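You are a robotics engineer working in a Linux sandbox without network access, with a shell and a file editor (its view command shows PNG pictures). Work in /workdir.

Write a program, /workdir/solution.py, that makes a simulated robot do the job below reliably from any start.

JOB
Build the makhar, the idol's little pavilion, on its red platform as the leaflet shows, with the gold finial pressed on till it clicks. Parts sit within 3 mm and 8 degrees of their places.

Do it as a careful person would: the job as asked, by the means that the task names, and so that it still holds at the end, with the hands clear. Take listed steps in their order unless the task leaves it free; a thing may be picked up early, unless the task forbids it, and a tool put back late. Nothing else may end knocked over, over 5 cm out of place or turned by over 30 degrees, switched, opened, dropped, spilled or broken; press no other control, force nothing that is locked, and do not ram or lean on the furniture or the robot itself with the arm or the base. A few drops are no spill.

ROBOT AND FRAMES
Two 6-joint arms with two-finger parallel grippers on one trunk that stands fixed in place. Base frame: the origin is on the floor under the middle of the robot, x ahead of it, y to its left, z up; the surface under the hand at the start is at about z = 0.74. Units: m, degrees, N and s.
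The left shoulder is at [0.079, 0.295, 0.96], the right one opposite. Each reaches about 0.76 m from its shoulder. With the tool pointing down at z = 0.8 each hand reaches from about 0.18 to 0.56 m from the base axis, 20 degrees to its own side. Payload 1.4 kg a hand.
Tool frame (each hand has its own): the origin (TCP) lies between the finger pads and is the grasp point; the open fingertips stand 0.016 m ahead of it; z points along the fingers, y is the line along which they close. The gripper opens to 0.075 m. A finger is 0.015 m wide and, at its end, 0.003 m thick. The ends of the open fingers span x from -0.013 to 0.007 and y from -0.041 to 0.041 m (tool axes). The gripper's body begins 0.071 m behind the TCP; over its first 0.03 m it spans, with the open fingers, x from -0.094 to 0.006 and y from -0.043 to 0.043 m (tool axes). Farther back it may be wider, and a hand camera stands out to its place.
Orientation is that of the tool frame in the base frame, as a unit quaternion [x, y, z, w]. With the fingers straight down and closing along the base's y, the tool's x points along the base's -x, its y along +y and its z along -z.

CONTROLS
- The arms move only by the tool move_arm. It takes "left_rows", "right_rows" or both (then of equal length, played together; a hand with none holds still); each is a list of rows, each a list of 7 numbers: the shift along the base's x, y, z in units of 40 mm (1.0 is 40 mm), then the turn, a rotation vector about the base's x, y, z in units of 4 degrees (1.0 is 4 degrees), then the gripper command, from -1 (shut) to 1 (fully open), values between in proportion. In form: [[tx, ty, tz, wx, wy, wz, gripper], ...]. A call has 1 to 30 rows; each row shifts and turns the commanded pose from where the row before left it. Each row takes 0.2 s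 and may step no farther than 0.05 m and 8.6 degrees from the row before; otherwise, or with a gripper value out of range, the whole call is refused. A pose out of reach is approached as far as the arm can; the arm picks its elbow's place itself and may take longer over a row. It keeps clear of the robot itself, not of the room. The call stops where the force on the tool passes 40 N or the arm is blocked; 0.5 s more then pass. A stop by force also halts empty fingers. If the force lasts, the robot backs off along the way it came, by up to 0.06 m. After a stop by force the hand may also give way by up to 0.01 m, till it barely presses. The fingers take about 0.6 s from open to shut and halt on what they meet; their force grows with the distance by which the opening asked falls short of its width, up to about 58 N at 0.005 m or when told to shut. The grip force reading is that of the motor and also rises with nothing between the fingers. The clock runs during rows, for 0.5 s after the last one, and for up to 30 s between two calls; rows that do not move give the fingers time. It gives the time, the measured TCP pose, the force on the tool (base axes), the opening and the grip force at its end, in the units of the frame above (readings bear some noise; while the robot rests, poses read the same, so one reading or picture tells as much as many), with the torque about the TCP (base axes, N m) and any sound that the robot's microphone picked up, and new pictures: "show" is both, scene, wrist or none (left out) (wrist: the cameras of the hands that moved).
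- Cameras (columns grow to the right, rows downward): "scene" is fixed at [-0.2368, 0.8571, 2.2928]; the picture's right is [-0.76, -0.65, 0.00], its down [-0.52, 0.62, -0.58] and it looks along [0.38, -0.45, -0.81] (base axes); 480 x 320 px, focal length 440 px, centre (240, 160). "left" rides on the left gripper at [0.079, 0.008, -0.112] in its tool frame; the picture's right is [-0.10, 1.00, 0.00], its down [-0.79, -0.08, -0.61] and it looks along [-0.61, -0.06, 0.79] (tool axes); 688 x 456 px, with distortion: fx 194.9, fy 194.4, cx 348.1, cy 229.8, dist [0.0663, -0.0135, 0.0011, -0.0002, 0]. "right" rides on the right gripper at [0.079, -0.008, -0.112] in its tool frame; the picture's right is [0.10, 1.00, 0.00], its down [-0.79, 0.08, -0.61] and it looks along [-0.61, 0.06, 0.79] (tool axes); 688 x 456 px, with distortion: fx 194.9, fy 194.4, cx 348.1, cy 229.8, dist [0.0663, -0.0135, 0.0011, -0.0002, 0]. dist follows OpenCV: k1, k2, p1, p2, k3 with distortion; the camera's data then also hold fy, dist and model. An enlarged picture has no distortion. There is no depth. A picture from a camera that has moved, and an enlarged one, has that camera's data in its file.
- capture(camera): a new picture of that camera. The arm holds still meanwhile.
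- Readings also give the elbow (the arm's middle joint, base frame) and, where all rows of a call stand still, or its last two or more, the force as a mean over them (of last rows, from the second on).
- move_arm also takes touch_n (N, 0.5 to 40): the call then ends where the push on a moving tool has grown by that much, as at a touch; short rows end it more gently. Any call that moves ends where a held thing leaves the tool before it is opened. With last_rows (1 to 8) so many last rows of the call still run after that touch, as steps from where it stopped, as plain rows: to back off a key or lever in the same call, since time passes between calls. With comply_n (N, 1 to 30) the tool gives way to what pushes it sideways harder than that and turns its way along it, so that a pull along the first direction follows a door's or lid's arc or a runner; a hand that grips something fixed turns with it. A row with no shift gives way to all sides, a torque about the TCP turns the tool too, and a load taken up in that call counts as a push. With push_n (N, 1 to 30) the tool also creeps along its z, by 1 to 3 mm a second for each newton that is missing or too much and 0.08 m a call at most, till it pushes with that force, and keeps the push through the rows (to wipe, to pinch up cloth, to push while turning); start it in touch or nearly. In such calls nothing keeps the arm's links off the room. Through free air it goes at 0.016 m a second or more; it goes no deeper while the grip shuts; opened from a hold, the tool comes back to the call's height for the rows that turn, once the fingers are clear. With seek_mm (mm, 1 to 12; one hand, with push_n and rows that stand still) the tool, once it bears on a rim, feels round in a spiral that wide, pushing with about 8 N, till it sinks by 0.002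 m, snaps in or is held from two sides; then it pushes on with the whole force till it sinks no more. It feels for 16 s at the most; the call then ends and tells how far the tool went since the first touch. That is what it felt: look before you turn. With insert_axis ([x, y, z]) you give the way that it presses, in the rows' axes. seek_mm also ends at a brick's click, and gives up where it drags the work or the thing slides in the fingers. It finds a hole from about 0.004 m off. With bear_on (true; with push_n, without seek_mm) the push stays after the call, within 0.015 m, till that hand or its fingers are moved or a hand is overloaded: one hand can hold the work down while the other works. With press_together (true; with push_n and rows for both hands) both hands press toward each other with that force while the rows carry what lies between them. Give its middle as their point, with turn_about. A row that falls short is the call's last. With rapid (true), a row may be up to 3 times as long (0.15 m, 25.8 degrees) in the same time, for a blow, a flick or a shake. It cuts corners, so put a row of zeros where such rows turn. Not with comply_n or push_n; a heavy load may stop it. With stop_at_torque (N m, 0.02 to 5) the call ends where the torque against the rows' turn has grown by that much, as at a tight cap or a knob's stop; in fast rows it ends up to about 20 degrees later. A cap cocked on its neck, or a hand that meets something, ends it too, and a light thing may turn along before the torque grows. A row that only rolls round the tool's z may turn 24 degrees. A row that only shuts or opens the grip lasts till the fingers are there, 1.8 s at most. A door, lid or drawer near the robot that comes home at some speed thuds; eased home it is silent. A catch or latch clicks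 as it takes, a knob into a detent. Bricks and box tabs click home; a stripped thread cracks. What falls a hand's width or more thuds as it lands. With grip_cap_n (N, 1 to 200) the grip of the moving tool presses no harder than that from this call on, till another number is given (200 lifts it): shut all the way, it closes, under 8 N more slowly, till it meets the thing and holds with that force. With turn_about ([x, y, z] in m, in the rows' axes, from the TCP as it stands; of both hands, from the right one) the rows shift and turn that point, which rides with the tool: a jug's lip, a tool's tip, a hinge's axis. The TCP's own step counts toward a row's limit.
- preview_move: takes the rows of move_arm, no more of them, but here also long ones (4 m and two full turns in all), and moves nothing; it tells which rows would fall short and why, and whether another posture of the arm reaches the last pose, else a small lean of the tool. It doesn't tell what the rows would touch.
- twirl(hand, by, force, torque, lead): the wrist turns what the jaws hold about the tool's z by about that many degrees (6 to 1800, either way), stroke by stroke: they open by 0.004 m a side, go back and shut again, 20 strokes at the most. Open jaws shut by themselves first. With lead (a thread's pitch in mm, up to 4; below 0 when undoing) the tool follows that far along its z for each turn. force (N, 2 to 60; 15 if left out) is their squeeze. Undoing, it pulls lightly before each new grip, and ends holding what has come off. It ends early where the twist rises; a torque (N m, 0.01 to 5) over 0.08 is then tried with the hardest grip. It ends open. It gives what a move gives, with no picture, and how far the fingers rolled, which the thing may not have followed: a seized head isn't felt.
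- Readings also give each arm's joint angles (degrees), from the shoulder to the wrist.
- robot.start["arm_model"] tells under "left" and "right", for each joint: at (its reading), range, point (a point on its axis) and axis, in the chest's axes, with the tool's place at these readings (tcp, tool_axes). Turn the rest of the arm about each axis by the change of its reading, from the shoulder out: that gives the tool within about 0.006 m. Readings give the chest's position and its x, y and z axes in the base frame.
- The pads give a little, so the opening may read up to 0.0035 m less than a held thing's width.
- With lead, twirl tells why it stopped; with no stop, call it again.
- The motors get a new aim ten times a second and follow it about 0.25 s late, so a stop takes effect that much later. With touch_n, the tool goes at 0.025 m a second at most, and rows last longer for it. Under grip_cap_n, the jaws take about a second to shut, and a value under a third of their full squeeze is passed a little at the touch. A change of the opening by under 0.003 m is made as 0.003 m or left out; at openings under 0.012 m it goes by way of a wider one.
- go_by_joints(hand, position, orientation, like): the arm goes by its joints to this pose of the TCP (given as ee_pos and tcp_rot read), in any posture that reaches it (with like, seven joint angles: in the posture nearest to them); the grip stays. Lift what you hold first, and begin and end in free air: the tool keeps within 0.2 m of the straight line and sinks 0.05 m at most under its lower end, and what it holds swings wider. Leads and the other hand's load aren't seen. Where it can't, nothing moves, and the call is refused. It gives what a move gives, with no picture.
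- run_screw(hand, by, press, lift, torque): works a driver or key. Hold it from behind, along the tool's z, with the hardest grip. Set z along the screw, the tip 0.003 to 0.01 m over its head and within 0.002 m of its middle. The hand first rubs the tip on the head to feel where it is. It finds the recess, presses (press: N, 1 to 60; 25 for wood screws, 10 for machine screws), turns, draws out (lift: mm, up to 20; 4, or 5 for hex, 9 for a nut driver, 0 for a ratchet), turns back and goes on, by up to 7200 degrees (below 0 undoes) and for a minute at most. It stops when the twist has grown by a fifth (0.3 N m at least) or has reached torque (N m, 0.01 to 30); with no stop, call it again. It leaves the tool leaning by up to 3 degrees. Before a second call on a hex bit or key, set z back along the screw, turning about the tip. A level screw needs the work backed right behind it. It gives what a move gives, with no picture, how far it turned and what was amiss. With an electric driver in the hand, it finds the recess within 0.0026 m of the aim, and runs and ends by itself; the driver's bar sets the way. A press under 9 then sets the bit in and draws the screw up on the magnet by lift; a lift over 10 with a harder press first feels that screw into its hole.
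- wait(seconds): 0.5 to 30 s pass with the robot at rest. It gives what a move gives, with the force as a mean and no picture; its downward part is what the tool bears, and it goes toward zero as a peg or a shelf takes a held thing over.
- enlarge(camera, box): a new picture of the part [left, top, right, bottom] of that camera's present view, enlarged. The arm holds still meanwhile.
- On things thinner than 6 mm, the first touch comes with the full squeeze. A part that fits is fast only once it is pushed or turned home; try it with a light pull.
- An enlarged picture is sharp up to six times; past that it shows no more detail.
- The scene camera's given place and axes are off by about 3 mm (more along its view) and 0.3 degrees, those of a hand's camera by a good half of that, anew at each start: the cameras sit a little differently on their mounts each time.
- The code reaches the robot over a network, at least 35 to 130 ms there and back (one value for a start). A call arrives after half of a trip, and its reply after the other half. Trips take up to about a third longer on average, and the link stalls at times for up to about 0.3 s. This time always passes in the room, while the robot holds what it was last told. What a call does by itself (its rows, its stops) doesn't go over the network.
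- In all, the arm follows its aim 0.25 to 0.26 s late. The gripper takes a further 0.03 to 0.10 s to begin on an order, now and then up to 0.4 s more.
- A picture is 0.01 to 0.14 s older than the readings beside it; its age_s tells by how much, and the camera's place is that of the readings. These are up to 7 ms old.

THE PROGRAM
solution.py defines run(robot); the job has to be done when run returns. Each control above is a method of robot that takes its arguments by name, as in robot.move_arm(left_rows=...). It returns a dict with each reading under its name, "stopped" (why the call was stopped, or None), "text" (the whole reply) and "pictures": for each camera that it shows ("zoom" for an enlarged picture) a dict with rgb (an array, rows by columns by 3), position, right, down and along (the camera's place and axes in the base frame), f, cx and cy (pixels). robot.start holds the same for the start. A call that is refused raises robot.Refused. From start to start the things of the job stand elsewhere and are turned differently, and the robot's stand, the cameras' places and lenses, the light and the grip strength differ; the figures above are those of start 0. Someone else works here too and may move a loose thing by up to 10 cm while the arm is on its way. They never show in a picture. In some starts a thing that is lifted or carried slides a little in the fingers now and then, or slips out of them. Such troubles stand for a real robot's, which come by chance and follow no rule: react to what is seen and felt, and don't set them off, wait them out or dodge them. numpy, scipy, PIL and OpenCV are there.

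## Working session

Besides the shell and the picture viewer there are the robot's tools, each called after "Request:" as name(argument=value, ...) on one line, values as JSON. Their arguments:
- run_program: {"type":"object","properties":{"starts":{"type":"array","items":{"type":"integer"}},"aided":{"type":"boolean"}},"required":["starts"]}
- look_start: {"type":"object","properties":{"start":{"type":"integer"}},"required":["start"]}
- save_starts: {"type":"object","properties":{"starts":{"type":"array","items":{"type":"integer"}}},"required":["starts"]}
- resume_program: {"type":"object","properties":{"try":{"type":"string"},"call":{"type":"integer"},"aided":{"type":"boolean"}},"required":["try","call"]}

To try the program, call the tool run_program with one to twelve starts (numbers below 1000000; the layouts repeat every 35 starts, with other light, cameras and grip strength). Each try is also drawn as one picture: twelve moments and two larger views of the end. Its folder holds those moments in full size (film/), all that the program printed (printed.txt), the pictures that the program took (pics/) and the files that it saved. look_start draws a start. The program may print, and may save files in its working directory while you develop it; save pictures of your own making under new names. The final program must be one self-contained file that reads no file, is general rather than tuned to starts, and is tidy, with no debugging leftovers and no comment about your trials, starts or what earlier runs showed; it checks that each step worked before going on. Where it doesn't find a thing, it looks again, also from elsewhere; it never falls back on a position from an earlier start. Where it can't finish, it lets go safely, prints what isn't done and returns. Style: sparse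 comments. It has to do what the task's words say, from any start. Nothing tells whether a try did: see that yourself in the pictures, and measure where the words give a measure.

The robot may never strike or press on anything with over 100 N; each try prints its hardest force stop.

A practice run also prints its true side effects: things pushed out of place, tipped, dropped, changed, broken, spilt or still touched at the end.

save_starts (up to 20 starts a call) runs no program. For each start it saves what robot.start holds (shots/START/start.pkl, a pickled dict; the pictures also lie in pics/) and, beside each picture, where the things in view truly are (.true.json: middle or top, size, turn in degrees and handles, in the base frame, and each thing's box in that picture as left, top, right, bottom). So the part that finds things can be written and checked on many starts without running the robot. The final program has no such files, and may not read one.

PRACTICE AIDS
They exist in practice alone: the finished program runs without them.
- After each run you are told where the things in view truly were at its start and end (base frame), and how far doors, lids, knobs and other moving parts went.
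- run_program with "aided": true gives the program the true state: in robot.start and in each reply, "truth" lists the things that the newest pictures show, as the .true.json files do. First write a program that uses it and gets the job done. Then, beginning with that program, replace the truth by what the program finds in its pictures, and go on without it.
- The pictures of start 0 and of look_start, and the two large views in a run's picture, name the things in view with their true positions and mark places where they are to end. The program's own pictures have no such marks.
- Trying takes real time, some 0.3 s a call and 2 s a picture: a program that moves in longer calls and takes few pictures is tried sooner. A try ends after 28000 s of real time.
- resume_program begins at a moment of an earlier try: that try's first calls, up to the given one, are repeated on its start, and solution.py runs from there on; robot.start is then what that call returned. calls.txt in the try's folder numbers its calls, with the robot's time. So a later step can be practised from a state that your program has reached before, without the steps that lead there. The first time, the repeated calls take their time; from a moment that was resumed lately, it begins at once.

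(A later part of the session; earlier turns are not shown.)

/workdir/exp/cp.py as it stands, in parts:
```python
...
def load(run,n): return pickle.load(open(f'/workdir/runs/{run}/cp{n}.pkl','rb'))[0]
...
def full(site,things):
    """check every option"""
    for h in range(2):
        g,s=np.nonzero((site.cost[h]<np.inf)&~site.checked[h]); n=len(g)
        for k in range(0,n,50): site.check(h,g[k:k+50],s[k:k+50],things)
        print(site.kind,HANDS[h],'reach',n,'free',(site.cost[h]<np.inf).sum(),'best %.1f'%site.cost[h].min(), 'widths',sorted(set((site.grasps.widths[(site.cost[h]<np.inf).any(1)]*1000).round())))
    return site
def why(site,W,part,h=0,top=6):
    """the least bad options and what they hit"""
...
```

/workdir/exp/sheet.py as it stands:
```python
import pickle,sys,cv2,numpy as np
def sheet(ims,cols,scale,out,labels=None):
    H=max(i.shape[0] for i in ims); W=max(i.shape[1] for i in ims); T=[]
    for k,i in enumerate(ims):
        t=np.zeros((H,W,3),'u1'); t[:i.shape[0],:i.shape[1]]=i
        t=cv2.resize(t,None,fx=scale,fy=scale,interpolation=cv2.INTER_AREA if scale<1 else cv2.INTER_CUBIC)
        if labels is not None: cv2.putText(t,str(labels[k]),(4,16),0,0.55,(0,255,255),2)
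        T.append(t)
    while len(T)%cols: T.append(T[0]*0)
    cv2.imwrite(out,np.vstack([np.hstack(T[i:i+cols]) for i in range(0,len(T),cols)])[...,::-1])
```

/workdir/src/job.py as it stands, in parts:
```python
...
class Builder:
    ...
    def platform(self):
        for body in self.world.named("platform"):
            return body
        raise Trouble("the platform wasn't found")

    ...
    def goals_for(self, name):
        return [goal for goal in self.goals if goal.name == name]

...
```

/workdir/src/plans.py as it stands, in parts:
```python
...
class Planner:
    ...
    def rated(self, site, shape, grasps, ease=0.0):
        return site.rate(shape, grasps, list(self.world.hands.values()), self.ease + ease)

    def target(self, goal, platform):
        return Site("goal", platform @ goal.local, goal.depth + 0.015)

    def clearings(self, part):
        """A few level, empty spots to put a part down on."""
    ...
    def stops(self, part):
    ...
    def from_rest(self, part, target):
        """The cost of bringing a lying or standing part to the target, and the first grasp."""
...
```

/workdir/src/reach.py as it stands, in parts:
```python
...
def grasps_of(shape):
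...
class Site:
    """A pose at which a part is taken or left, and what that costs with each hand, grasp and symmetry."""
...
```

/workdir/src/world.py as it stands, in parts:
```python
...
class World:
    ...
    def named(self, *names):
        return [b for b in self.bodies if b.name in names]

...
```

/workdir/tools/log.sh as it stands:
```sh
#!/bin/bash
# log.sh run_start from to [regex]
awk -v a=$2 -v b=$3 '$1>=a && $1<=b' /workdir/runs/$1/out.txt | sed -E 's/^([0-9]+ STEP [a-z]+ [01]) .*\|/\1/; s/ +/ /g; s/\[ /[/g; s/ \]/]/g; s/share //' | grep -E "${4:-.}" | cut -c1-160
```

```bash
cd /workdir; tools/log.sh 031_start0 105 160 'REHEARSE|PLAN|PICK|TROUBLE|platform|CHECK|GAVE|IDENT|TRAVEL|TOUR'; echo; for d in runs/0{16,17,18,19,20,21,22,23,27,29,30,31}_start*; do if [ -f $d/out.txt ]; then g=$(grep -E "TROUBLE the .* (isn't where it was|has moved)" $d/out.txt | tr '\n' '|'); if [ -n "$g" ]; then echo "$d: $g"; fi; fi; done | cut -c1-220
```

```text
105 TRAVEL left 2 [0.42 0.45 0.9] [-0.77 1.94 -0.44 0.28 0.26 0.23] care 1
106 IDENT left [0.47 0.47 0.75] corner dome n 131 q 0.91 s 1 tilt 1 {'corner dome': 0.91, 'finial': 0.57} #80
108 TRAVEL left 2 [0.53 0.46 0.89] [0.18 0.88 0.09 0. -0. -0.32] care 1
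109 IDENT left [0.52 0.52 0.74] corner dome n 138 q 0.84 s 0 tilt 0 {'corner dome': 0.84, 'finial': 0.6} #81
109 CHECKPOINT room real 104 cpu 12 sim 51
109 REHEARSE [('arc', 2.5)] None
109 CHECKPOINT seat real 115 cpu 16 sim 51
109 PLAN seat [0.5]
109 PICK seat left rest [0.32 0.24 0.77] lean 23 grasp [2.72 0. 21.7] [-0.38 0. -0.92]
111 TRAVEL left 3 [0.34 0.24 0.81] [0.16 -0.18 -0.04 0.04 0.13 -0.1] care 1
121 TRAVEL right 2 [0.38 -0.04 0.87] [-0.37 2.18 1.05 0.14 -0.26 0.33] care 1
122 LOOK right platform 1.00 n 300 q 0.22 s 15 [0.29 11.07 19.6 -2.72 -0.8 179.57] MISS #85
122 TROUBLE the platform isn't where it was
124 TRAVEL right 2 [0.43 0.03 0.92] [1.99 -1.8 0.21 0.25 0.12 -0.17] care 1
125 LOOK right platform 0.98 n 300 q 0.30 s 17 [26.06 -25.09 3.02 -2.54 3.41 178.14] MISS #86
126 LOOK right platform 0.98 n 300 q 0.30 s 3 [25.83 -25.15 3.38 -2.59 3.71 177.88] MISS #87
127 IDENT right [0.55 0.04 0.74] platform n 300 q 0.84 s 1 tilt 0 {'platform': 0.84} #88
128 LOOK right platform 1.00 n 300 q 0.91 s 0 [-0.14 -0.16 0.2 -0.02 0.03 -0.02] #89
130 TRAVEL right 2 [0.37 0.01 0.83] [0.38 1.19 1.85 0.35 -0.02 -0.01] care 1
131 LOOK right platform 1.00 n 300 q 0.85 s 2 [0.93 0.76 -0.1 0.1 0.27 0.04] #90
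134 TROUBLE the seat slipped
136 TRAVEL left 2 [0.28 0.28 1.] [0.82 1.09 -0.19 0.19 -0. -0.14] care 1
137 LOOK left platform 0.53 n 300 q 0.91 s 5 [-4.85 -0.06 -0.28 -0.28 0.13 -0.28] #91
139 IDENT left [0.32 0.24 0.75] seat n 189 q 0.96 s 1 tilt 0 {'seat': 0.96} #92
141 TRAVEL left 2 [0.32 0.29 0.9] [-0.5 1.3 -0.74 0.13 -0.09 -0.04] care 1
142 IDENT left [0.32 0.24 0.75] seat n 186 q 0.95 s 1 tilt 0 {'seat': 0.95} #93
142 PLAN seat [0.5]
142 PICK seat right rest [0.32 0.23 0.77] lean 45 grasp [-7.92 0. 18.22] [0.71 -0. -0.71]
144 TRAVEL left 2 [0.26 0.44 1.03] [-0.61 -0.66 -0.01 -0.06 -0.15 -0.03] care 1
146 TRAVEL right 2 [0.31 0.2 0.81] [0.77 -2.46 0.09 -0.03 0.14 -0.29] care 1
156 TRAVEL left 2 [0.56 0.27 0.89] [1.64 3.39 -0.51 0.32 -0.33 0.4] care 1
157 LOOK left platform 0.90 n 300 q 0.87 s 0 [0.26 0.78 -0.49 0.06 -0.01 -0.07] #97
159 TRAVEL right 3 [0.55 0.04 0.81] [-3.31 2.24 1. -0. 0.18 0.66] care 1
160 LOOK right platform 0.85 n 300 q 0.79 s 2 [-0.69 -1.12 -0.43 -0.24 0.25 -0.29] #98

runs/020_start19: 609 TROUBLE the arch has moved|
runs/021_start2: 865 TROUBLE the green dome isn't where it was|
runs/021_start41: 701 TROUBLE the roof isn't where it was|
runs/021_start46: 677 TROUBLE the roof isn't where it was|
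runs/021_start55: 785 TROUBLE the arch isn't where it was|956 TROUBLE the corner dome isn't where it was|
runs/021_start8: 728 TROUBLE the corner dome isn't where it was|
runs/022_start11: 650 TROUBLE the roof isn't where it was|
runs/022_start14: 866 TROUBLE the orange dome isn't where it was|
runs/022_start17: 888 TROUBLE the green dome isn't where it was|
runs/022_start22: 757 TROUBLE the corner dome isn't where it was|
runs/022_start30: 744 TROUBLE the corner dome isn't where it was|
runs/022_start9: 758 TROUBLE the corner dome isn't where it was|
runs/027_start47: 924 TROUBLE the orange dome has moved|
runs/027_start59: 656 TROUBLE the roof isn't where it was|
runs/027_start64: 653 TROUBLE the roof isn't where it was|
runs/027_start67: 274 TROUBLE the platform isn't where it was|735 TROUBLE the back panel isn't where it was|
runs/027_start76: 895 TROUBLE the orange dome isn't where it was|
runs/027_start80: 823 TROUBLE the corner dome isn't where it was|
runs/029_start89: 665 TROUBLE the arch has moved|
runs/030_start42: 667 TROUBLE the arch has moved|673 TROUBLE the arch has moved|
runs/030_start54: 604 TROUBLE the arch has moved|858 TROUBLE the orange dome isn't where it was|949 TROUBLE the finial has moved|
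runs/030_start61: 886 TROUBLE the orange dome isn't where it was|
runs/030_start65: 774 TROUBLE the corner dome isn't where it was|
runs/031_start0: 122 TROUBLE the platform isn't where it was|
```

```bash
cd /workdir; cat src/reach.py
```

```text
from world import *
from scipy.spatial import cKDTree

TIP, OPEN, FAR = 0.016, 0.075, 0.04


def finger_balls():
    z, back, front, thick = np.array([(-64, -92, 7, 22.5), (-52, -92, 7, 22.5), (-38, -58, 7, 17), (-11, -29, 6, 7.3), (16, -6.3, 6, 2.7)]).T
    balls = []
    for at in (14.3, 10.5, 6, 1, -5, -12, -20, -30, -42, -55):
        r = max(np.interp(at, z, thick) / 2, 1.7)
        a, b = np.interp(at, z, back) + r, np.interp(at, z, front) - r
        balls += [(x, r, at, r) for x in np.linspace(a, b, 2 + int((b - a) / max(5.5, 1.5 * r)))]
    return np.array(balls)


FINGER = finger_balls()
HOUSING = ([(x, y, -84, 25) for x in (-78, -55, -33, -10) for y in (-28, 0, 28)] + [(-44, 0, z, 36) for z in (-122, -147, -172)]
           + [(x, 0, -122, 13) for x in (5, 25, 45, 62)]
           + [(x, y, z, 11) for x, z in ((88, -112), (77, -121), (97, -123), (86, -132)) for y in (-15, 0, 15)])
TOOL = np.vstack([FINGER, FINGER * [1, -1, 1, 1], HOUSING]) * MM
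JAW = np.r_[np.ones(len(FINGER)), -np.ones(len(FINGER)), np.zeros(len(HOUSING))]
TIPS = np.flatnonzero(TOOL[:, 2] > -0.015)
RIM = ConvexHull(TOOL[:, :3]).vertices


def tool_balls(width):
    balls = np.broadcast_to(TOOL, np.shape(width) + TOOL.shape).copy()
    balls[..., 1] += np.multiply.outer(width, JAW) / 2
    return balls


def carry(balls, T):
    centres = balls[..., :3] @ np.swapaxes(T[..., :3, :3], -1, -2) + T[..., None, :3, 3]
    return np.concatenate([centres, np.broadcast_to(balls[..., 3:], centres.shape[:-1] + (1,))], -1)


def arm_balls(base, q, on_tool):
    """Balls (centre, radius) that cover an arm and what its tool carries, for rows of joint angles."""
    elbow, wrist, hub, p, R = frames(base, q)
    motor = unit(np.cross(hub - wrist, np.stack([-np.sin(q[..., 0]), np.cos(q[..., 0]), 0 * q[..., 0]], -1)))
    links = [(hub + 0.035 * motor, 0.038), (hub + 0.072 * motor, 0.042), ((hub + wrist) / 2 + 0.05 * motor, 0.04), (wrist, 0.048)]
    links += [(wrist + t * (elbow - wrist), 0.045) for t in (0.2, 0.4, 0.6, 0.8, 1)] + [(0.75 * elbow + 0.25 * base, 0.05)]
    links = np.stack([np.concatenate([c, np.full_like(c[..., :1], r)], -1) for c, r in links], -2)
    return np.concatenate([carry(on_tool, pose(p, R)), links], -2)


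@lru_cache(None)
def part_balls(shape):
    points = np.vstack([shape.ridges[:, :3]] + [r * spokes(8) + z * UP for r, z in shape.flanks[:, :2]])
    if shape.name in ("roof", "platform", "back panel"):
        inner = np.stack(grid(*[np.linspace(a + MM, b - MM, 2 + int((b - a) / 0.012)) for a, b in zip(shape.solids[0].lo, shape.solids[0].hi)]), 1)
        points = np.vstack([points, inner[gaps(np.pad(inner, ((0, 0), (0, 1))), [(shape, np.eye(4))], floor=-1) < 0]])
    keep = np.unique(points // max(0.005, shape.radius / 10), axis=0, return_index=True)[1]
    return np.pad(points[keep], ((0, 0), (0, 1)))


def gaps(balls, things, others=None, floor=TABLE):
    """How far each ball is from the table, from things (shape, pose) and from other balls, up to FAR."""
    centres, radii = balls[..., :3].reshape(-1, 3), balls[..., 3].ravel()
    gap = np.minimum(centres[:, 2] - floor - radii, FAR)
    lo, hi = centres.min(0) - 2.3 * FAR, centres.max(0) + 2.3 * FAR

    def outside(points, bounds):
        d = np.maximum(np.maximum(bounds.lo - points, points - bounds.hi), 0)
        return np.sqrt(np.einsum("ij,ij->i", d, d))

    for shape, T in things:
        middle = apply(T, shape.centre)
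        if (middle + shape.radius < lo).any() or (middle - shape.radius > hi).any():
            continue
        local = (centres - T[:3, 3]) @ T[:3, :3]
        near = np.flatnonzero(outside(local, shape) - radii < gap)
        for solid in shape.solids if len(near) else ():
            bound = outside(local[near], solid)
            close = bound - radii[near] < gap[near]
            k = near[close]
            depth = (local[k] @ solid.planes[:, :3].T + solid.planes[:, 3]).max(1)
            gap[k] = np.minimum(gap[k], np.where(bound[close] > 0, np.maximum(depth, bound[close]), depth) - radii[k])
    if others is not None:
        others = others[((others[:, :3] > lo - 0.05) & (others[:, :3] < hi + 0.05)).all(1)]
        sizes = np.digitize(others[:, 3], [0.005, 0.015, 0.03])
        for alike in (others[sizes == size] for size in set(sizes)):
            distance, k = cKDTree(alike[:, :3]).query(centres)
            gap = np.minimum(gap, distance - alike[k, 3] - radii)
    return gap.reshape(balls.shape[:-1])


def strain(q):
    """A cost that grows towards the joints' ends and the stretched elbow."""
    room = np.nan_to_num(deg(np.minimum(q - LOW, HIGH - q)), nan=-9) - [0, 0, 9, 0, 6, 0]
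    cost = (ramp(room, np.array([20, 20, 40, 15, 30, 15]), 2) ** 2 * [1, 1, 2.5, 1, 1.5, 1]).sum(-1) + 3 * ramp(room[..., 2], 16, 2) ** 2
    return np.where(room.min(-1) > 2, cost + 0.1 * np.nan_to_num(q[..., 4] ** 2 + 0.3 * q[..., 5] ** 2), np.inf)


def line(axis, values, z=0):
    return [v * axis + z * UP for v in values]


# closing line, width, contact points, how far the tips reach past them, extra cost
GRIPS = {
    "platform": [(axis, 10, [(*PEG_AT, DECK + 6.5)], [3, 4.5], 0) for axis in (X, Y, -X, -Y)],
    "seat": [(Y, 52, line(UP, (9, 12)), [6, 9], 0)] + [(axis, 18, [(17, 0, 9)], [6], 1) for axis in (UP, -UP)],
    "railing": [(Y, 6, [(0, 0, 42), (-18, 0, 36), (18, 0, 36)], [9], 0), (X, 64, [(0, y, 34) for y in (-1, 1)], [2.5, 6], 0)],
    "back panel": [(Y, 6, [(0, 0, 104), (0, 0, 88), (-30, 0, 92), (30, 0, 92), (-38, 0, 62), (38, 0, 62)], [10], 0),
                   (Y, 6, line(X, (-45, -15, 15, 45), 9) + line(X, (-45, 45), 35) + line(X, (-45, 45), 75) + line(X, (-20, 20), 108), [7], 3)],
    "pillar": [(Y, 17, line(UP, (45, 63, 80, 96, 112)), [7, 12], 0), (Y, 17, line(UP, [26]), [7], 2), (Y, 7, line(UP, [178]), [10], 1)],
    "beam": [(Y, 22, line(X, (-36, -18, 0, 18, 36), 6), [4, 9], 0)] + [(axis, 12, line(X, (-25, 0, 25), 6), [8], 1) for axis in (UP, -UP)],
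    "arch": [(Y, 22, line(X, (-50, -25, 0, 25, 50), 6), [4, 9], 0)]
    + [(axis, 12, [(x, y, 6) for x, y in ((-35, 9.5), (0, 9.5), (35, 9.5), (-82, 5), (82, 5))], [5.5], 1) for axis in (UP, -UP)],
    "roof": [(axis, width, line(UP, z), [depth], cost)
             for axis in spokes(24)[:12] for width, z, depth, cost in ((50, [18], 7, 0), (8, [48, 66], 10, 1))],
    "corner dome": [(Y, 24, line(UP, (8, 10.5, 13)), [5.5, 9], 0), (Y, 23, line(UP, [20]), [5.5], 2.5), (Y, 21, line(UP, [25]), [5], 4.5)],
    "orange dome": [(Y, 58, line(UP, (7, 10)), [5, 8], 0)],
    "green dome": [(Y, 38, line(UP, (6.5, 9)), [4.5, 7.5], 0)],
    "finial": [(Y, 22, line(UP, (9, 11.5, 14)), [5.5, 9], 0)],
}


def symmetries(shape):
    n = 24 if shape.round else {"seat": 4, "platform": 1}.get(shape.name, 2)
    return turn(UP, np.arange(n) * 360 / n)


class Grasps:
    """Tool poses in a part's frame, with the spot and the width held and a cost."""

    def __init__(self, tools, contacts, widths, costs):
        self.tools, self.contacts, self.widths, self.costs = map(np.array, (tools, contacts, widths, costs))


@lru_cache(None)
def grasps_of(shape):
    found = []
    for axis, width, contacts, depths, extra in GRIPS[shape.name]:
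        first = X if axis[2] else UP
        around = turn(axis, np.arange(0, 360, 7.5 if extra < 4 else 5)) @ pose(R=np.stack([np.cross(axis, first), axis, first], 1))
        for contact, depth in [(np.array(c) * MM, d * MM) for c in contacts for d in depths]:
            tools = pose(contact) @ around @ pose([0.003 * ramp(depth, 0.004, 0.009), 0, depth - TIP])
            clear = gaps(carry(tool_balls(width * MM + 0.002), tools), [(shape, np.eye(4))], floor=-1)
            cost = 12 * norm(contact - shape.centre) + 0.6 * ramp(depth, 0.009, 0.003) + ramp(clear[:, JAW == 0].min(1), 0.012, 0) ** 2
            found += [(T, contact, width * MM, c + extra) for T, c, d in zip(tools, cost, clear.min(1)) if d > 0]
    return Grasps(*zip(*found))


@lru_cache(None)
def touches_of(shape):
    """Poses in which the shut fingertips just touch the top of a panel's +y face. A slanting touch costs more."""
    def gap(tools):
        return gaps(carry(tool_balls(0.0), tools), [(shape, np.eye(4))], floor=-1)

    x, yaw, lean, roll = grid((-0.016, 0, 0.016), range(0, 360, 20), range(0, 61, 12), range(-90, 91, 45))
    tips = np.stack([x, 0 * x + 0.05, shape.hi[2] - 0.011 - 8 * x ** 2], 1)
    tools = tool_pose(tips, rad(yaw), rad(lean)) @ turn(UP, roll) @ pose(-TIP * UP)
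    for _ in range(7):
        tools = shifted(tools, -gap(tools).min(1)[:, None] * Y)
    tools = tools[(abs(gap(tools).min(1)) < MM / 2) & np.isin(gap(tools).argmin(1), TIPS)]
    costs = abs(gap(shifted(tools, 0.005 * UP)).min(1)) / 0.002 + 20 * abs(tools[:, 0, 3])
    return Grasps(tools, tools[:, :3, 3], 0 * costs, costs)


class Site:
    """A pose at which a part is taken or left, and what that costs with each hand, grasp and symmetry."""

    def __init__(self, kind, T, rise, cost=0.0, skew=0.0, gape=0.013):
        self.kind, self.T, self.rise, self.extra, self.skew, self.gape = kind, T, rise, cost, skew, gape
        self.hands, self.others, self.giver = HANDS, None, None

    def for_hand(self, name):
        site = Site(self.kind, self.T, self.rise)
        site.hands = [name]
        return site

    def tools(self, g, s):
        lean = pose([0, 0, 0.008]) @ turn(X, self.skew) @ pose([0, 0, -0.008])
        return self.turned[s] @ (self.grasps.tools @ lean)[g]

    def opening(self, g):
        return np.minimum(self.grasps.widths[g] + self.gape, OPEN)

    def stages(self, tools):
        """The tool at the part, lifted with it, and drawn back from it."""
        return tools, shifted(tools, self.rise * UP), shifted(tools, -FAR * tools[..., :3, 2])

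    def rate(self, shape, grasps, hands, ease):
        """Costs by reach and by earlier failures. They can only grow in `check`, whose margins shrink by `ease`."""
        self.grasps, self.roots, self.ease = grasps, [hand.root for hand in hands], ease
        self.turned = self.T @ symmetries(shape)
        g, s = grid(np.arange(len(grasps.costs)), np.arange(len(self.turned)))
        tools = self.tools(g, s)
        keep = (tools[:, 2, :3] @ TOOL[RIM, :3].T + tools[:, 2, 3:] - TOOL[RIM, 3]).min(1) > TABLE
        self.cost = np.full((2, len(grasps.costs), len(self.turned)), np.inf, np.float32)
        self.checked = np.zeros(self.cost.shape, bool)
        for h in map(HANDS.index, self.hands):
            k, cost = np.flatnonzero(keep), np.zeros(len(g))
            for stage, weight in zip(self.stages(tools), (0.6, 0.25, 0.15)):
                cost[k] += weight * strain(joints(self.roots[h], stage[k]))
                k = k[cost[k] < np.inf]
            for T in hands[h].shunned:
                cost[k] += 2 * ramp(norm((tools[k] - T) * [1, 1, 1, 12], axis=(1, 2)), 0.9, 0.2)
            self.cost[h, g[k], s[k]] = cost[k]
        return self

    def check(self, h, g, s, things):
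        at, lifted, back = self.stages(self.tools(g, s))
        q = joints(self.roots[h], np.stack([at, (at + back) / 2, back, at, (at + lifted) / 2, lifted]))
        widths = np.repeat([self.opening(g), self.grasps.widths[g] - MM], 3, 0)
        gap = gaps(arm_balls(self.roots[h], np.nan_to_num(q), tool_balls(widths)), things, self.others).min(0)
        tips, rest = gap[:, TIPS].min(1), np.delete(gap, TIPS, 1).min(1)
        cost = 2.2 * ramp(tips, 0.0035, -0.002) + 1.5 * ramp(rest, 0.012, 0.001) ** 2 + 3 * ramp(rest, 0.001, -0.001)
        self.cost[h, g, s] += np.where((tips > 0.0004 - self.ease) & (rest > 0.001 - self.ease), cost, np.inf)
        self.checked[h, g, s] = True

    def settle(self, h, g, value, things):
        """True once the best option for this hand and grasp is checked; else checks the most promising ones."""
        if self.checked[h, g, self.cost[h, g].argmin()]:
            return True
        total = np.where(self.checked[h], np.inf, self.cost[h] + value[:, None])
        total[g, self.cost[h, g].argmin()] = -1
        k = np.argsort(total, None)[:24]
        self.check(h, *np.unravel_index(k[total.ravel()[k] < np.inf], total.shape), things)
        return False


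class Move:
    def __init__(self, site, h, g):
        s = site.cost[h, g].argmin()
        self.site, self.hand, self.tool, self.T = site, HANDS[h], site.tools(g, s), site.turned[s]
        self.width, self.opening = site.grasps.widths[g], site.opening(g)
        self.contact, self.axis = site.grasps.contacts[g], site.grasps.tools[g, :3, 1]


def cheapest_chain(layers, things, limit=np.inf):
    """The cheapest way through one site of each layer: its cost and a (take, leave) pair of moves per leg."""
    costs = layers[0][0].grasps.costs if all(layers) else None
    best = [np.array([site.cost.min(2) for site in layer]) for layer in layers]
    for _ in range(400 * all(layers)):
        reached, held = np.array([site.extra for site in layers[0]]), []
        for k in range(1, len(layers)):
            taken = reached[:, None, None] + best[k - 1] + costs
            left = taken.min(0) + best[k]
            held.append((taken, left))
            reached = left.min((1, 2)) + [site.extra for site in layers[k]]
        if not reached.min() < limit:
            break
        j, legs, sure = reached.argmin(), [], True
        for k in range(len(layers) - 1, 0, -1):
            taken, left = held[k - 1]
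            h, g = np.unravel_index(left[j].argmin(), left[j].shape)
            i = taken[:, h, g].argmin()
            for level, index, value in ((k, j, taken[:, h].min(0)), (k - 1, i, best[k][:, h].min(0) + costs)):
                site = layers[level][index]
                sure &= site.settle(h, g, value, things)
                stale, best[level][index] = best[level][index, h, g], site.cost.min(2)
                sure &= stale == best[level][index, h, g]
            legs.insert(0, (Move(layers[k - 1][i], h, g), Move(layers[k][j], h, g)))
            j = i
        if sure:
            return reached.min(), legs
    return np.inf, []


class Route:
    """Finds a way in joint space for one arm with what it carries."""

    LEVERS = np.array([0.5, 0.5, 0.4, 0.28, 0.24, 0.14])

    def __init__(self, base, on_tool, things, others):
        self.base, self.on_tool, self.things, self.others, self.care = base, on_tool, things, others, 1.0

    def gaps(self, q):
        balls = arm_balls(self.base, q, self.on_tool)
        return gaps(balls, self.things, self.others), balls[..., :3]

    def length(self, a, b):
        return norm((a - b) * self.LEVERS, axis=-1)

    def free(self, q):
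        gap, centres = self.gaps(q)
        need = 0.022
        for end_gap, end in zip(*self.ends):
            need = np.minimum(need, np.minimum(0.8 * end_gap, end_gap - MM) + 0.12 * np.maximum(norm(centres - end, axis=-1) - 0.01, 0))
        return (gap >= np.minimum(need, np.maximum(self.care * need, 0.004))).all(-1)

    def joined(self, a, b):
        q = np.linspace(a, b, 3 + int(self.length(a, b) / 0.014))[1:]
        return self.free(q[::5]).all() and self.free(q).all()

    def find(self, start, goal, random, rounds=120):
        self.ends = self.gaps(np.array([start, goal]))
        if self.joined(start, goal):
            return [start, goal]
        trees = [[[start]], [[goal]]]
        for attempt in range(rounds):
            mine, other = trees[attempt % 2], trees[1 - attempt % 2]
            path = mine[random.integers(len(mine))]
            T = forward(self.base, path[-1])
            inward = unit((self.base - T[:3, 3]) * [1, 1, 0])
            q = joints(self.base, shifted(T, random.uniform(0, 0.12) * UP + random.uniform(0, 0.1) * inward - random.uniform(0, 0.05) * T[:3, 2]))
            if attempt > 5 and random.random() < 0.6 or strain(q) == np.inf:
                q = path[-1] + random.random(6) * (other[0][0] - path[-1]) * random.random() + random.normal(0, 0.05, 6) / self.LEVERS
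            if strain(q) == np.inf or not self.free(q[None]).all() or not self.joined(path[-1], q):
                continue
            mine.append(path + [q])
            for rest in sorted(other, key=lambda p: self.length(p[-1], q))[:3]:
                if self.joined(q, rest[-1]):
                    return self.shorten((mine[-1] + rest[::-1])[::-1 if attempt % 2 else 1])
        return None

    def shorten(self, path):
        k = 1
        while k < len(path) - 1:
            if self.joined(path[k - 1], path[k + 1]):
                del path[k]
            else:
                k += 1
        return path
```

```bash
cd /workdir; cat > /tmp/t.py <<'E'
from cp import *
B=load('031_start0',264); W=B.world; P=B.planner
goal=B.goals_for('back panel')[0]; part=W.named('back panel')[0]
print(B.platform.T, part.T, part.misses,[h.root for h in B.hands])
things=W.things(part); gr=grasps_of(part.shape)
t=P.rated(P.target(goal,B.platform.T),part.shape,gr)
for h in (0,1): why(t,W,part,h,3)
full(t,things)
s=full(P.rated(Site('rest',part.T,0.03),part.shape,gr),things)
t0=time.time(); print(P.from_rest(part,P.target(goal,B.platform.T)),time.time()-t0)
print(P.clearings(part),len(P.stops(part)))
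E
PYTHONPATH=exp python /tmp/t.py
```

```text
Traceback (most recent call last):
  File "/tmp/t.py", line 1, in <module>
    from cp import *
  File "/workdir/exp/cp.py", line 2, in <module>
    from job import *
  File "/workdir/src/job.py", line 1, in <module>
    from plans import *
  File "/workdir/src/plans.py", line 1, in <module>
    from eyes import *
  File "/workdir/src/eyes.py", line 1, in <module>
    from arms import *
  File "/workdir/src/arms.py", line 1, in <module>
    from reach import *
  File "/workdir/src/reach.py", line 1, in <module>
    from world import *
  File "/workdir/src/world.py", line 1, in <module>
    from sight import *
  File "/workdir/src/sight.py", line 2, in <module>
    import cv2
ModuleNotFoundError: No module named 'cv2'
```

```bash
cd /workdir; echo $PYTHONPATH; PYTHONPATH=exp:$PYTHONPATH python /tmp/t.py
```

```text
[[-0.054  0.999  0.001  0.547]
 [-0.999 -0.054  0.     0.043]
 [ 0.    -0.001  1.     0.74 ]
 [ 0.     0.     0.     1.   ]] [[ 1.     0.003  0.002  0.481]
 [-0.003  1.    -0.003 -0.336]
 [-0.002  0.003  1.     0.752]
 [ 0.     0.     0.     1.   ]] 0 [array([0.065, 0.303, 0.958]), array([ 0.056, -0.302,  0.96 ])]
lean 75 z [-0.052 -0.965 -0.258] x [ 0.013  0.258 -0.966] [('railing', np.float64(28.7), [88.0, -15.0, -112.0]), ('platform', np.float64(33.4), [88.0, -15.0, -112.0])]
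lean 75 z [ 0.052  0.964 -0.259] x [-0.015 -0.259 -0.966] [('pillar', np.float64(-23.3), [-44.0, 0.0, -122.0]), ('pillar', np.float64(-21.6), [-44.0, 0.0, -172.0])]
lean 60 z [ 0.046  0.865 -0.5  ] x [-0.028 -0.5   -0.866] [('pillar', np.float64(-24.2), [-44.0, 0.0, -122.0]), ('pillar', np.float64(-15.9), [97.0, -15.0, -123.0])]
lean 67 z [ 0.049  0.922 -0.383] x [-0.021 -0.382 -0.924] [('pillar', np.float64(-24.6), [-44.0, 0.0, -122.0]), ('pillar', np.float64(-17.5), [-44.0, 0.0, -172.0])]
goal left reach 1 free 1 best 2.5 widths [np.float64(6.0)]
goal right reach 25 free 0 best inf widths []
rest left reach 0 free 0 best inf widths []
rest right reach 102 free 91 best 0.0 widths [np.float64(6.0)]
(inf, None) 0.6451926231384277
[array([ 0.353, -0.51 ,  0.74 ])] 8
```

```bash
cd /workdir; cat src/world.py
```

```text
from sight import *
from scipy.linalg import block_diag


def skew(p):
    return np.array([[0, -p[2], p[1]], [p[2], 0, -p[0]], [-p[1], p[0], 0]])


def about(point, R=np.eye(3)):
    """Takes a twist about `point`, in the axes R, to one about the room's origin."""
    return np.block([[R, skew(point) @ R], [np.zeros((3, 3)), R]])


def loose(shift, turn):
    """Variances of a twist from its spreads in mm and degrees."""
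    return np.r_[np.broadcast_to(shift, 3) * MM, rad(np.broadcast_to(turn, 3))] ** 2


class Body:
    def __init__(self, shape, slots):
        self.shape, self.name, self.slots = shape, shape.name, slots
        self.parent, self.local = None, np.eye(4)
        self.placed, self.hits, self.misses, self.views = False, 0, 0, []

    @property
    def T(self):
        return self.local if self.parent is None else self.parent.T @ self.local

    @property
    def centre(self):
        return apply(self.T, self.shape.centre)

    @property
    def doubtful(self):
        sure = self.placed or self.shape.paint == WOOD or isinstance(self.parent, Hand)
        return self.misses > (self.name in FIXTURES and self.hits > 2) and not sure

    def give(self, amount):
        """Variances of a twist that moves its outer parts by so many mm."""
        return loose(amount, min(deg(amount * MM / self.shape.radius), 10))

    def upsets(self):
        """Poses into which it may have tipped unseen. Seen edge-on, an arch also looks alike either way up."""
        if self.placed or self.shape.round or self.name in FIXTURES:
            return []
        poses = [moved(self.T, self.centre, np.r_[0, 0, 0, tilt * axis]) for axis in self.T[:3, :3].T for tilt in rad([-22, 22])]
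        return poses + [self.T @ pose(self.shape.hi[2] * UP) @ turn(X, 180)] * (self.name == "arch")

    def axes(self):
        return about(self.T[:3, 3], np.eye(3) if self.parent is None else self.parent.T[:3, :3])

    def twist(self, size):
        J = np.zeros((6, size)) if self.parent is None else self.parent.twist(size)
        J[:, self.slots] = self.axes()
        return J

    def nudge(self, d):
        self.local = moved(self.local, self.local[:3, 3], d)


class Hand:
    """An arm's readings and a linear model of how its true pose differs from them."""

    # wander, joint zeros, sag, play, the arm's mount, the tool's mount
    WANDER = loose(0.6, 0.12)
    SPREAD = np.r_[WANDER, rad([0.5, 0.8, 0.8, 2.5, 2, 2]) ** 2, rad([0.35] * 5) ** 2, rad([0.04] * 6) ** 2, loose([9, 5, 4], 0.5), loose(3, 1.0)]
    USUAL = np.r_[np.zeros(12), rad([0.35, 0.15, 0.6, 0.45, 0]), rad([-0.14, -0.04, 0, -0.02, -0.08, -0.03]), np.zeros(4), rad(-0.6), np.zeros(7)]

    def __init__(self, name, slots):
        self.name, self.slots, self.base = name, slots, BASE[name]
        self.error = self.USUAL
        self.q, self.play, self.width = None, np.zeros(6), 0.075
        self.load, self.held, self.mount, self.shunned = None, 0.0, None, []

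    @property
    def root(self):
        return self.base + self.error[23:26]

    @property
    def camera(self):
        return self.T @ self.mount

    def take(self, reply):
        self.read = pose(reply[self.name + "_ee_pos"], Rotation.from_quat(reply[self.name + "_tcp_rot"]).as_matrix())
        self.width = reply[self.name + "_width"]
        a = reply[self.name + "_joint angles"]
        way = -1 if self.name == "left" else 1
        q = rad([way * a[0], a[1], a[3], a[4], way * (90 - a[5]), way * a[6]])
        travel = np.zeros(6) if self.q is None else q - self.q
        self.q, self.play = q, np.clip(self.play + travel / rad(0.2), -1, 1)
        self.features = self.terms(q)
        self.nudge(0)
        return abs(travel).max()

    def levers(self, q):
        """The tool's twist for a turn of each joint, and how much weight each joint bears."""
        elbow, wrist, hub, p, R = frames(self.base, q)
        side = np.array([-np.sin(q[0]), np.cos(q[0]), 0])
        axes = np.array([UP, side, side, side, unit(np.cross(hub - wrist, side)), R[:, 2]])
        pivots = np.array([self.base, self.base + SHOULDER * np.cross(side, UP), elbow, wrist, hub, hub])
        palm = hub + 0.07 * R[:, 2] + 0.01 * R[:, 0]
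        weights = np.array([palm, (palm + wrist + elbow) / 3, (palm + wrist) / 2, palm, palm, palm])
        load = (np.cross(weights - pivots, -UP) * axes).sum(1) / [1, 0.3, 0.3, 0.15, 0.1, 0.05]
        return np.vstack([np.cross(axes, p - pivots).T, axes.T]), load

    def terms(self, q):
        (J, load), (p, R) = self.levers(q), frames(self.base, q)[3:]
        return np.hstack([np.eye(6), J, (J * load)[:, 1:], J * self.play, about(self.base - p), about(np.zeros(3), R)])

    def nudge(self, d):
        self.error = self.error + d
        self.T = moved(self.read, self.read[:3, 3], self.features @ self.error)

    def joints_for(self, T, least=11):
        """The joint readings at which the tool truly has the pose T, with the elbow bent by at least so many degrees."""
        q, read = self.q, T
        for base in (self.root, self.base, self.base, self.base):
            found = joints(base, read, stretch=True, least=least)
            q = np.clip(found, LOW, HIGH)
            read = read @ inv(moved(read, read[:3, 3], self.terms(found) @ self.error)) @ T
        return q

    def twist(self, size):
        J = np.zeros((6, size))
        J[:, self.slots] = about(self.T[:3, 3]) @ self.features
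        return J

    def pieces(self):
        return [(PALM, self.T)] + [(FINGERS[way], self.T @ pose([0, way * self.width / 2, 0])) for way in (-1, 1)]


class World:
    """A Kalman filter over the errors of both arms and the poses of all things."""

    def __init__(self):
        self.cov, self.bodies, self.spare = np.zeros((0, 0)), [], []
        self.hands = {name: Hand(name, self.grow(Hand.SPREAD)) for name in HANDS}

    def grow(self, variances):
        n = len(self.cov)
        self.cov = np.pad(self.cov, (0, len(variances)))
        slots = np.arange(n, len(self.cov))
        self.cov[slots, slots] = variances
        return slots

    def add(self, name, T, variances, parent=None):
        body = Body(SHAPES[name], self.spare.pop() if self.spare else self.grow(variances))
        self.bodies.append(body)
        self.put(body, T, variances, parent)
        return body

    def forget(self, body, heir=None):
        for other in self.bodies:
            if other.parent is body:
                other.parent = heir
        self.bodies.remove(body)
        self.spare.append(body.slots)

    def named(self, *names):
        return [b for b in self.bodies if b.name in names]

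    def things(self, *without):
        return [(b.shape, b.T) for b in self.bodies if b not in without] + [(TRUNK, np.eye(4))]

    def other(self, hand):
        return next(h for h in self.hands.values() if h is not hand)

    def put(self, body, T, variances, parent=None):
        body.parent, body.local = parent, T if parent is None else inv(parent.T) @ T
        self.cov[body.slots] = self.cov[:, body.slots] = 0
        self.cov[body.slots, body.slots] = variances

    def attach(self, body, parent):
        """Lets a body ride on another body, a hand or (None) the table from now on."""
        n, T = len(self.cov), body.T
        J = body.twist(n) - (0 if parent is None else parent.twist(n))
        body.parent, body.local = parent, T if parent is None else inv(parent.T) @ T
        change = np.eye(n)
        change[body.slots] = np.linalg.solve(body.axes(), J)
        self.cov = change @ self.cov @ change.T

    def loosen(self, body, variances, frame=None):
        A = np.eye(6) if frame is None else np.linalg.solve(body.axes(), about(frame[:3, 3], frame[:3, :3]))
        self.cov[np.ix_(body.slots, body.slots)] += (A * variances) @ A.T

    def take(self, reply):
        for hand in self.hands.values():
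            travel = hand.take(reply)
            keep = np.exp(-travel / rad(25)) * (0.97 if travel > rad(0.15) else 0.998)
            s = hand.slots[:6]
            self.cov[s] *= keep
            self.cov[:, s] *= keep
            self.cov[s, s] += (1 - keep ** 2) * Hand.WANDER
            hand.error[:6] *= keep
            hand.nudge(0)

    def relative(self, body, other, centre):
        n = len(self.cov)
        return about(-centre) @ (body.twist(n) - (0 if other is None else other.twist(n)))

    def spread(self, body, other=None, centre=None):
        H = self.relative(body, other, body.centre if centre is None else centre)
        return H @ self.cov @ H.T

    def measure(self, body, other, T, info, centre=None):
        """Takes in that `body` was found at T, as seen from `other` where that is believed to be."""
        seen = T if other is None else inv(other.T) @ T
        centre = body.centre if centre is None else centre
        total = np.zeros(len(self.cov))
        for _ in range(3):
            H = self.relative(body, other, centre)
            gain = self.cov @ H.T @ np.linalg.solve(np.eye(6) + info @ H @ self.cov @ H.T, info)
            step = gain @ (difference(body.T, centre, seen if other is None else other.T @ seen) + H @ total) - total
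            total += step
            for thing in self.bodies + list(self.hands.values()):
                thing.nudge(step[thing.slots])
            if abs(step).max() < 0.004:
                break
        self.cov -= gain @ H @ self.cov
        self.cov = (self.cov + self.cov.T) / 2

    def screens(self, hand, point, *without):
        """All that can hide something at `point` from a hand's camera."""
        things = self.things(*without, *[b for b in self.under(point) if b.name != "rack" and not any(w.parent for w in without)])
        for h in self.hands.values():
            things += h.pieces() + ([] if h is hand else [(STALK, h.T)])
        return things

    def sighted(self, body, hand, fit):
        """Takes in a fit. Its distance is only as good as the part's size is known."""
        ray = np.r_[body.centre - hand.camera[:3, 3], 0, 0, 0] * 0.1 * MM / body.shape.radius
        noise = np.outer(ray, ray) + np.diag(body.give(1.2 if body.shape.paint == WOOD else 0.1) * [1, 1, 1, 4, 4, 4])
        info = np.linalg.solve(np.eye(6) + fit.info @ noise, fit.info)
        d = difference(body.T, body.centre, fit.T)
        for amount in (0.4, 0.8, 1.5, 3, 6, 12):
            if d @ np.linalg.solve(np.eye(6) + info @ self.spread(body, hand), info @ d) < 22:
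                break
            self.shake(body, amount)
            self.cov[hand.slots[:6], hand.slots[:6]] += 0.4 * Hand.WANDER * (body.parent is not hand)
            fit.shaken = amount  # dev
        self.measure(body, hand, fit.T, info)
        body.hits, body.misses = body.hits + 1, 0

    def shake(self, body, amount):
        """Allows for a body having moved by about so many mm."""
        if isinstance(body.parent, Hand):
            self.loosen(body, body.give(amount) * [1, 0.02, 1, 0.05, 1, 0.05], body.parent.T)
        else:
            self.loosen(body, body.give(amount) * ([1, 1, 0, 0, 0, 1] if body.name in FIXTURES else 1), pose(body.centre))

    def clamp(self, body, hand, spot, axis):
        """Takes in that the fingers have centred a body at `spot` and lined up its `axis`."""
        self.shake(body, 1)
        self.attach(body, hand)
        hand.load, hand.held, line = body, hand.width, hand.T[:3, 1]
        self.loosen(body, loose([0, 3, 0], [3, 0, 3]), pose(spot, hand.T[:3, :3]))
        if body.shape.round or body.name == "roof":
            axis = unit(np.cross(np.cross(body.T[:3, 2], line), body.T[:3, 2]))
        d = np.r_[(hand.T[:3, 3] - spot) @ line * line, np.cross(axis, line)]
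        across = np.outer(line, line)
        info = block_diag(across / (0.25 * MM) ** 2, (np.eye(3) - across) / rad(3 if "dome" in body.name or body.name == "finial" else 0.6) ** 2)
        self.measure(body, hand, moved(body.T, spot, d), info, spot)

    def track(self, picture, hand, body):
        """Fits a body where it's believed to be; if that fails, farther round and tipped over."""
        picture.T, keep, best = hand.camera, np.eye(6), None
        keep[3:, 3:] -= np.outer(body.T[:3, 2], body.T[:3, 2]) * body.shape.round
        spread, screens = self.spread(body, hand), self.screens(hand, body.centre, body)
        for T, amount, doubt in [(body.T, 0.3, 0), (body.T, 2, 0.08), (body.T, 6, 0.13)] + [(T, 8, 0.18) for T in body.upsets()]:
            fit = picture.fit(body.shape, T, keep @ (spread + np.diag(body.give(amount))) @ keep, screens)
            taken = any(norm(apply(fit.T, body.shape.centre) - b.centre) < 0.012 for b in self.named(body.name) if b is not body)
            fit.worth = fit.quality - doubt * (1 + (body.placed or body.name == "platform")) - 0.002 * fit.surprise - taken
            fit.guess = T
            best = fit if best is None or fit.worth > best.worth and fit.count > 0.7 * best.count else best
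            if best.worth > 0.68 or best.count < 30:
                break
        if best.worth > 0.52 and not np.allclose(best.guess, body.T):
            self.put(body, best.guess, body.give(8), body.parent)
        if body.name == "platform" and body.hits < 6:
            turned = picture.fit(body.shape, best.T @ turn(UP, 180), spread + np.diag(body.give(0.3)), screens)
            if turned.quality > best.quality + 0.03:
                body.local, turned.worth, best = body.local @ turn(UP, 180), best.worth + turned.quality - best.quality, turned
        best.good = bool(best.worth > 0.52)
        if best.good:
            self.sighted(body, hand, best)
        return best

    def under(self, point):
        flat = [b for b in self.named("platform", "rack", "board", "roof") if b.T[2, 3] < max(TABLE + 0.03, point[2] * b.placed)]
        return [b for b in flat if (abs(apply(inv(b.T), point)) < b.shape.solids[0].hi)[:2].all()]

    def ground(self, point, *without):
        return max([b.T[2, 3] + b.shape.solids[0].hi[2] for b in self.under(point) if b not in without] + [TABLE])

    def rest(self, body):
        """Takes in that a body lies still on its ground, if that agrees with what was seen."""
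        if body.shape.round:
            body.local = body.local @ pose(yaw=np.arctan2(body.T[2, 1], body.T[2, 0]))
        middle, noise = apply(body.T, body.shape.middle), loose(0.5, 0.7)[2:5]
        spread = self.spread(body, None, middle)[2:5, 2:5] + np.diag(noise)
        for T in (T @ turn(UP, angle) for T in body.shape.rests for angle in (0, 180)):
            up = body.T[:3, :3] @ T[2, :3]
            d = np.r_[0, 0, self.ground(middle, body) + apply(T, body.shape.middle)[2] - middle[2], np.cross(up, UP)]
            if up[2] > 0 and d[2:5] @ np.linalg.solve(spread, d[2:5]) < 16:
                return self.measure(body, None, moved(body.T, middle, d), np.diag(np.r_[0, 0, 1 / noise, 0]), middle)
```

```bash
cd /workdir; tools/log.sh 031_start13 355 420 'pillar|TOUR|TROUBLE|rack' | head -40; echo ...; tools/log.sh 031_start13 355 1300 'IDENT.*pillar' | sort -k10 -n -r | head -12; ls runs/031_start13/ runs/031_start13/film; cat tools/ends.py
```

```text
359 DROPTEST pillar 20
361 TROUBLE the pillar slipped
372 IDENT right [0.52 -0.27 0.75] pillar n 114 q 0.42 s 11 tilt 85 {'pillar': 0.42} #170
373 LOOK right pillar 0.53 n 172 q 0.18 s 3 [-5.75 7.27 2.03 -0.2 0.65 0.] MISS #171
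373 FORGET pillar
375 TOUR left 0 
378 LOOK left rack 0.72 n 136 q 0.93 s 2 [-0.3 0.22 -0.51 -0.01 0.03 0.01] #174
382 TOUR right 0 
385 LOOK right rack 0.83 n 168 q 0.97 s 1 [-0.21 0.33 -0.21 -0.08 0.13 0.02] #178
403 IDENT right [0.24 -0.24 0.76] pillar n 300 q 0.30 s 2 tilt 88 {'pillar': 0.31} #179
405 TOUR left 1 ['pillar']
408 LOOK left rack 0.78 n 161 q 0.99 s 3 [-0.03 0.24 -0.7 0.09 0.07 0.06] #182
415 IDENT left [0.23 0.06 0.78] pillar n 300 q 0.30 s 12 tilt 92 {'pillar': 0.3} #183
419 TOUR right 1 ['pillar']
...
993 IDENT left [0.3 0.17 0.75] pillar n 0 q 0.00 s 0 tilt 90 {'pillar': 0.2} #380
971 IDENT left [0.23 0.09 0.78] pillar n 300 q 0.27 s 12 tilt 96 {'pillar': 0.31} #372
954 IDENT left [0.24 0.19 0.77] pillar n 300 q 0.25 s 11 tilt 79 {'pillar': 0.25} #368
860 IDENT right [0.18 0.63 0.73] pillar n 139 q 0.15 s 10 tilt 79 {'pillar': 0.15} #339
839 IDENT left [0.23 -0.04 0.76] pillar n 300 q 0.26 s 8 tilt 88 {'pillar': 0.26} #330
831 IDENT right [0.32 -0.26 0.77] pillar n 216 q 0.26 s 6 tilt 86 {'pillar': 0.32} #326
805 IDENT left [0.23 -0.02 0.8] pillar n 300 q 0.23 s 8 tilt 99 {'pillar': 0.29} #322
793 IDENT right [0.27 -0.19 0.75] pillar n 76 q 0.22 s 2 tilt 92 {'pillar': 0.22} #318
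781 IDENT right [0.57 -0.3 0.81] pillar n 300 q 0.13 s 4 tilt 94 {'pillar': 0.14} #314
744 IDENT left [0.23 -0.04 0.82] pillar n 300 q 0.32 s 44 tilt 84 {'pillar': 0.32} #300
736 IDENT right [0.25 -0.3 0.71] pillar n 268 q 0.39 s 13 tilt 86 {'pillar': 0.39} #296
709 IDENT right [0.44 0.09 0.75] pillar n 0 q 0.00 s 0 tilt 90 {'pillar': 0.24} #289
runs/031_start13/:
calls.txt
cp108.pkl
cp1247.pkl
cp170.pkl
cp214.pkl
cp256.pkl
cp317.pkl
cp348.pkl
cp933.pkl
events.pkl
film
film.png
k
keep.pkl
out.txt
pics
printed.txt
solution.py
src

runs/031_start13/film:
00_0s.png
01_81s.png
02_222s.png
03_432s.png
04_736s.png
05_1119s.png
06_1529s.png
07_2312s.png
08_2700s.png
09_3152s.png
10_3876s.png
11_4451s.png
import sys,glob,cv2,numpy as np
ims=[]
for d in sorted(glob.glob(f'/workdir/runs/{sys.argv[1]}_*')):
    a=cv2.imread(sorted(glob.glob(d+'/film/*'))[-1]); h=cv2.cvtColor(a,cv2.COLOR_BGR2HSV)
    m=((h[...,0]>4)&(h[...,0]<14)&(h[...,1]>190)&(h[...,2]>130)).astype(np.float32); g=((h[...,0]>45)&(h[...,0]<85)&(h[...,1]>110)).astype(np.float32)
    s=cv2.blur(m,(61,61))*np.sqrt(cv2.blur(g,(61,61))+1e-4); y,x=np.unravel_index(s.argmax(),s.shape)
    y=int(np.clip(y+20,110,290)); x=int(np.clip(x,110,530))
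    c=cv2.resize(a[y-110:y+110,x-110:x+110],(330,330),interpolation=cv2.INTER_CUBIC); cv2.putText(c,d.split('_')[-1],(4,16),0,.55,(0,0,255),2); ims.append(c)
ims+=[0*ims[0]]*(-len(ims)%4)
cv2.imwrite('/tmp/a.png',cv2.vconcat([cv2.hconcat(ims[k:k+4]) for k in range(0,len(ims),4)]))
```

```bash
cd /workdir; cat tools/show2.py; python tools/show2.py 2 1 1 031_13:170 171; ls runs/031_start13/pics | wc -l; df -h /workdir | tail -1; du -sh runs
```

```text
"""show2.py cols scale crop run:n run:n ..."""
import sys; sys.path.insert(0,'/workdir/exp')
from sheet import *
cols=int(sys.argv[1]); sc=float(sys.argv[2]); crop=float(sys.argv[3]); ns=sys.argv[4:]; ims=[]; run=None
for a in ns:
    if ':' in a: run,a=a.split(':'); run=run.replace('_','_start')
    ims.append(cv2.resize(cv2.imread(f'/workdir/runs/{run}/k/{a}.jpg')[...,::-1],(688,452)))
ims=[i[int(i.shape[0]*(1-min(1,1.3*crop))/2):int(i.shape[0]*(1+min(1,1.3*crop))/2),int(i.shape[1]*(1-crop)/2):int(i.shape[1]*(1+crop)/2)] for i in ims]
sheet(ims,cols,sc,'/tmp/a.png',ns)
10024
/dev/vda        252G   31G   51G  38% /
29G	runs
```

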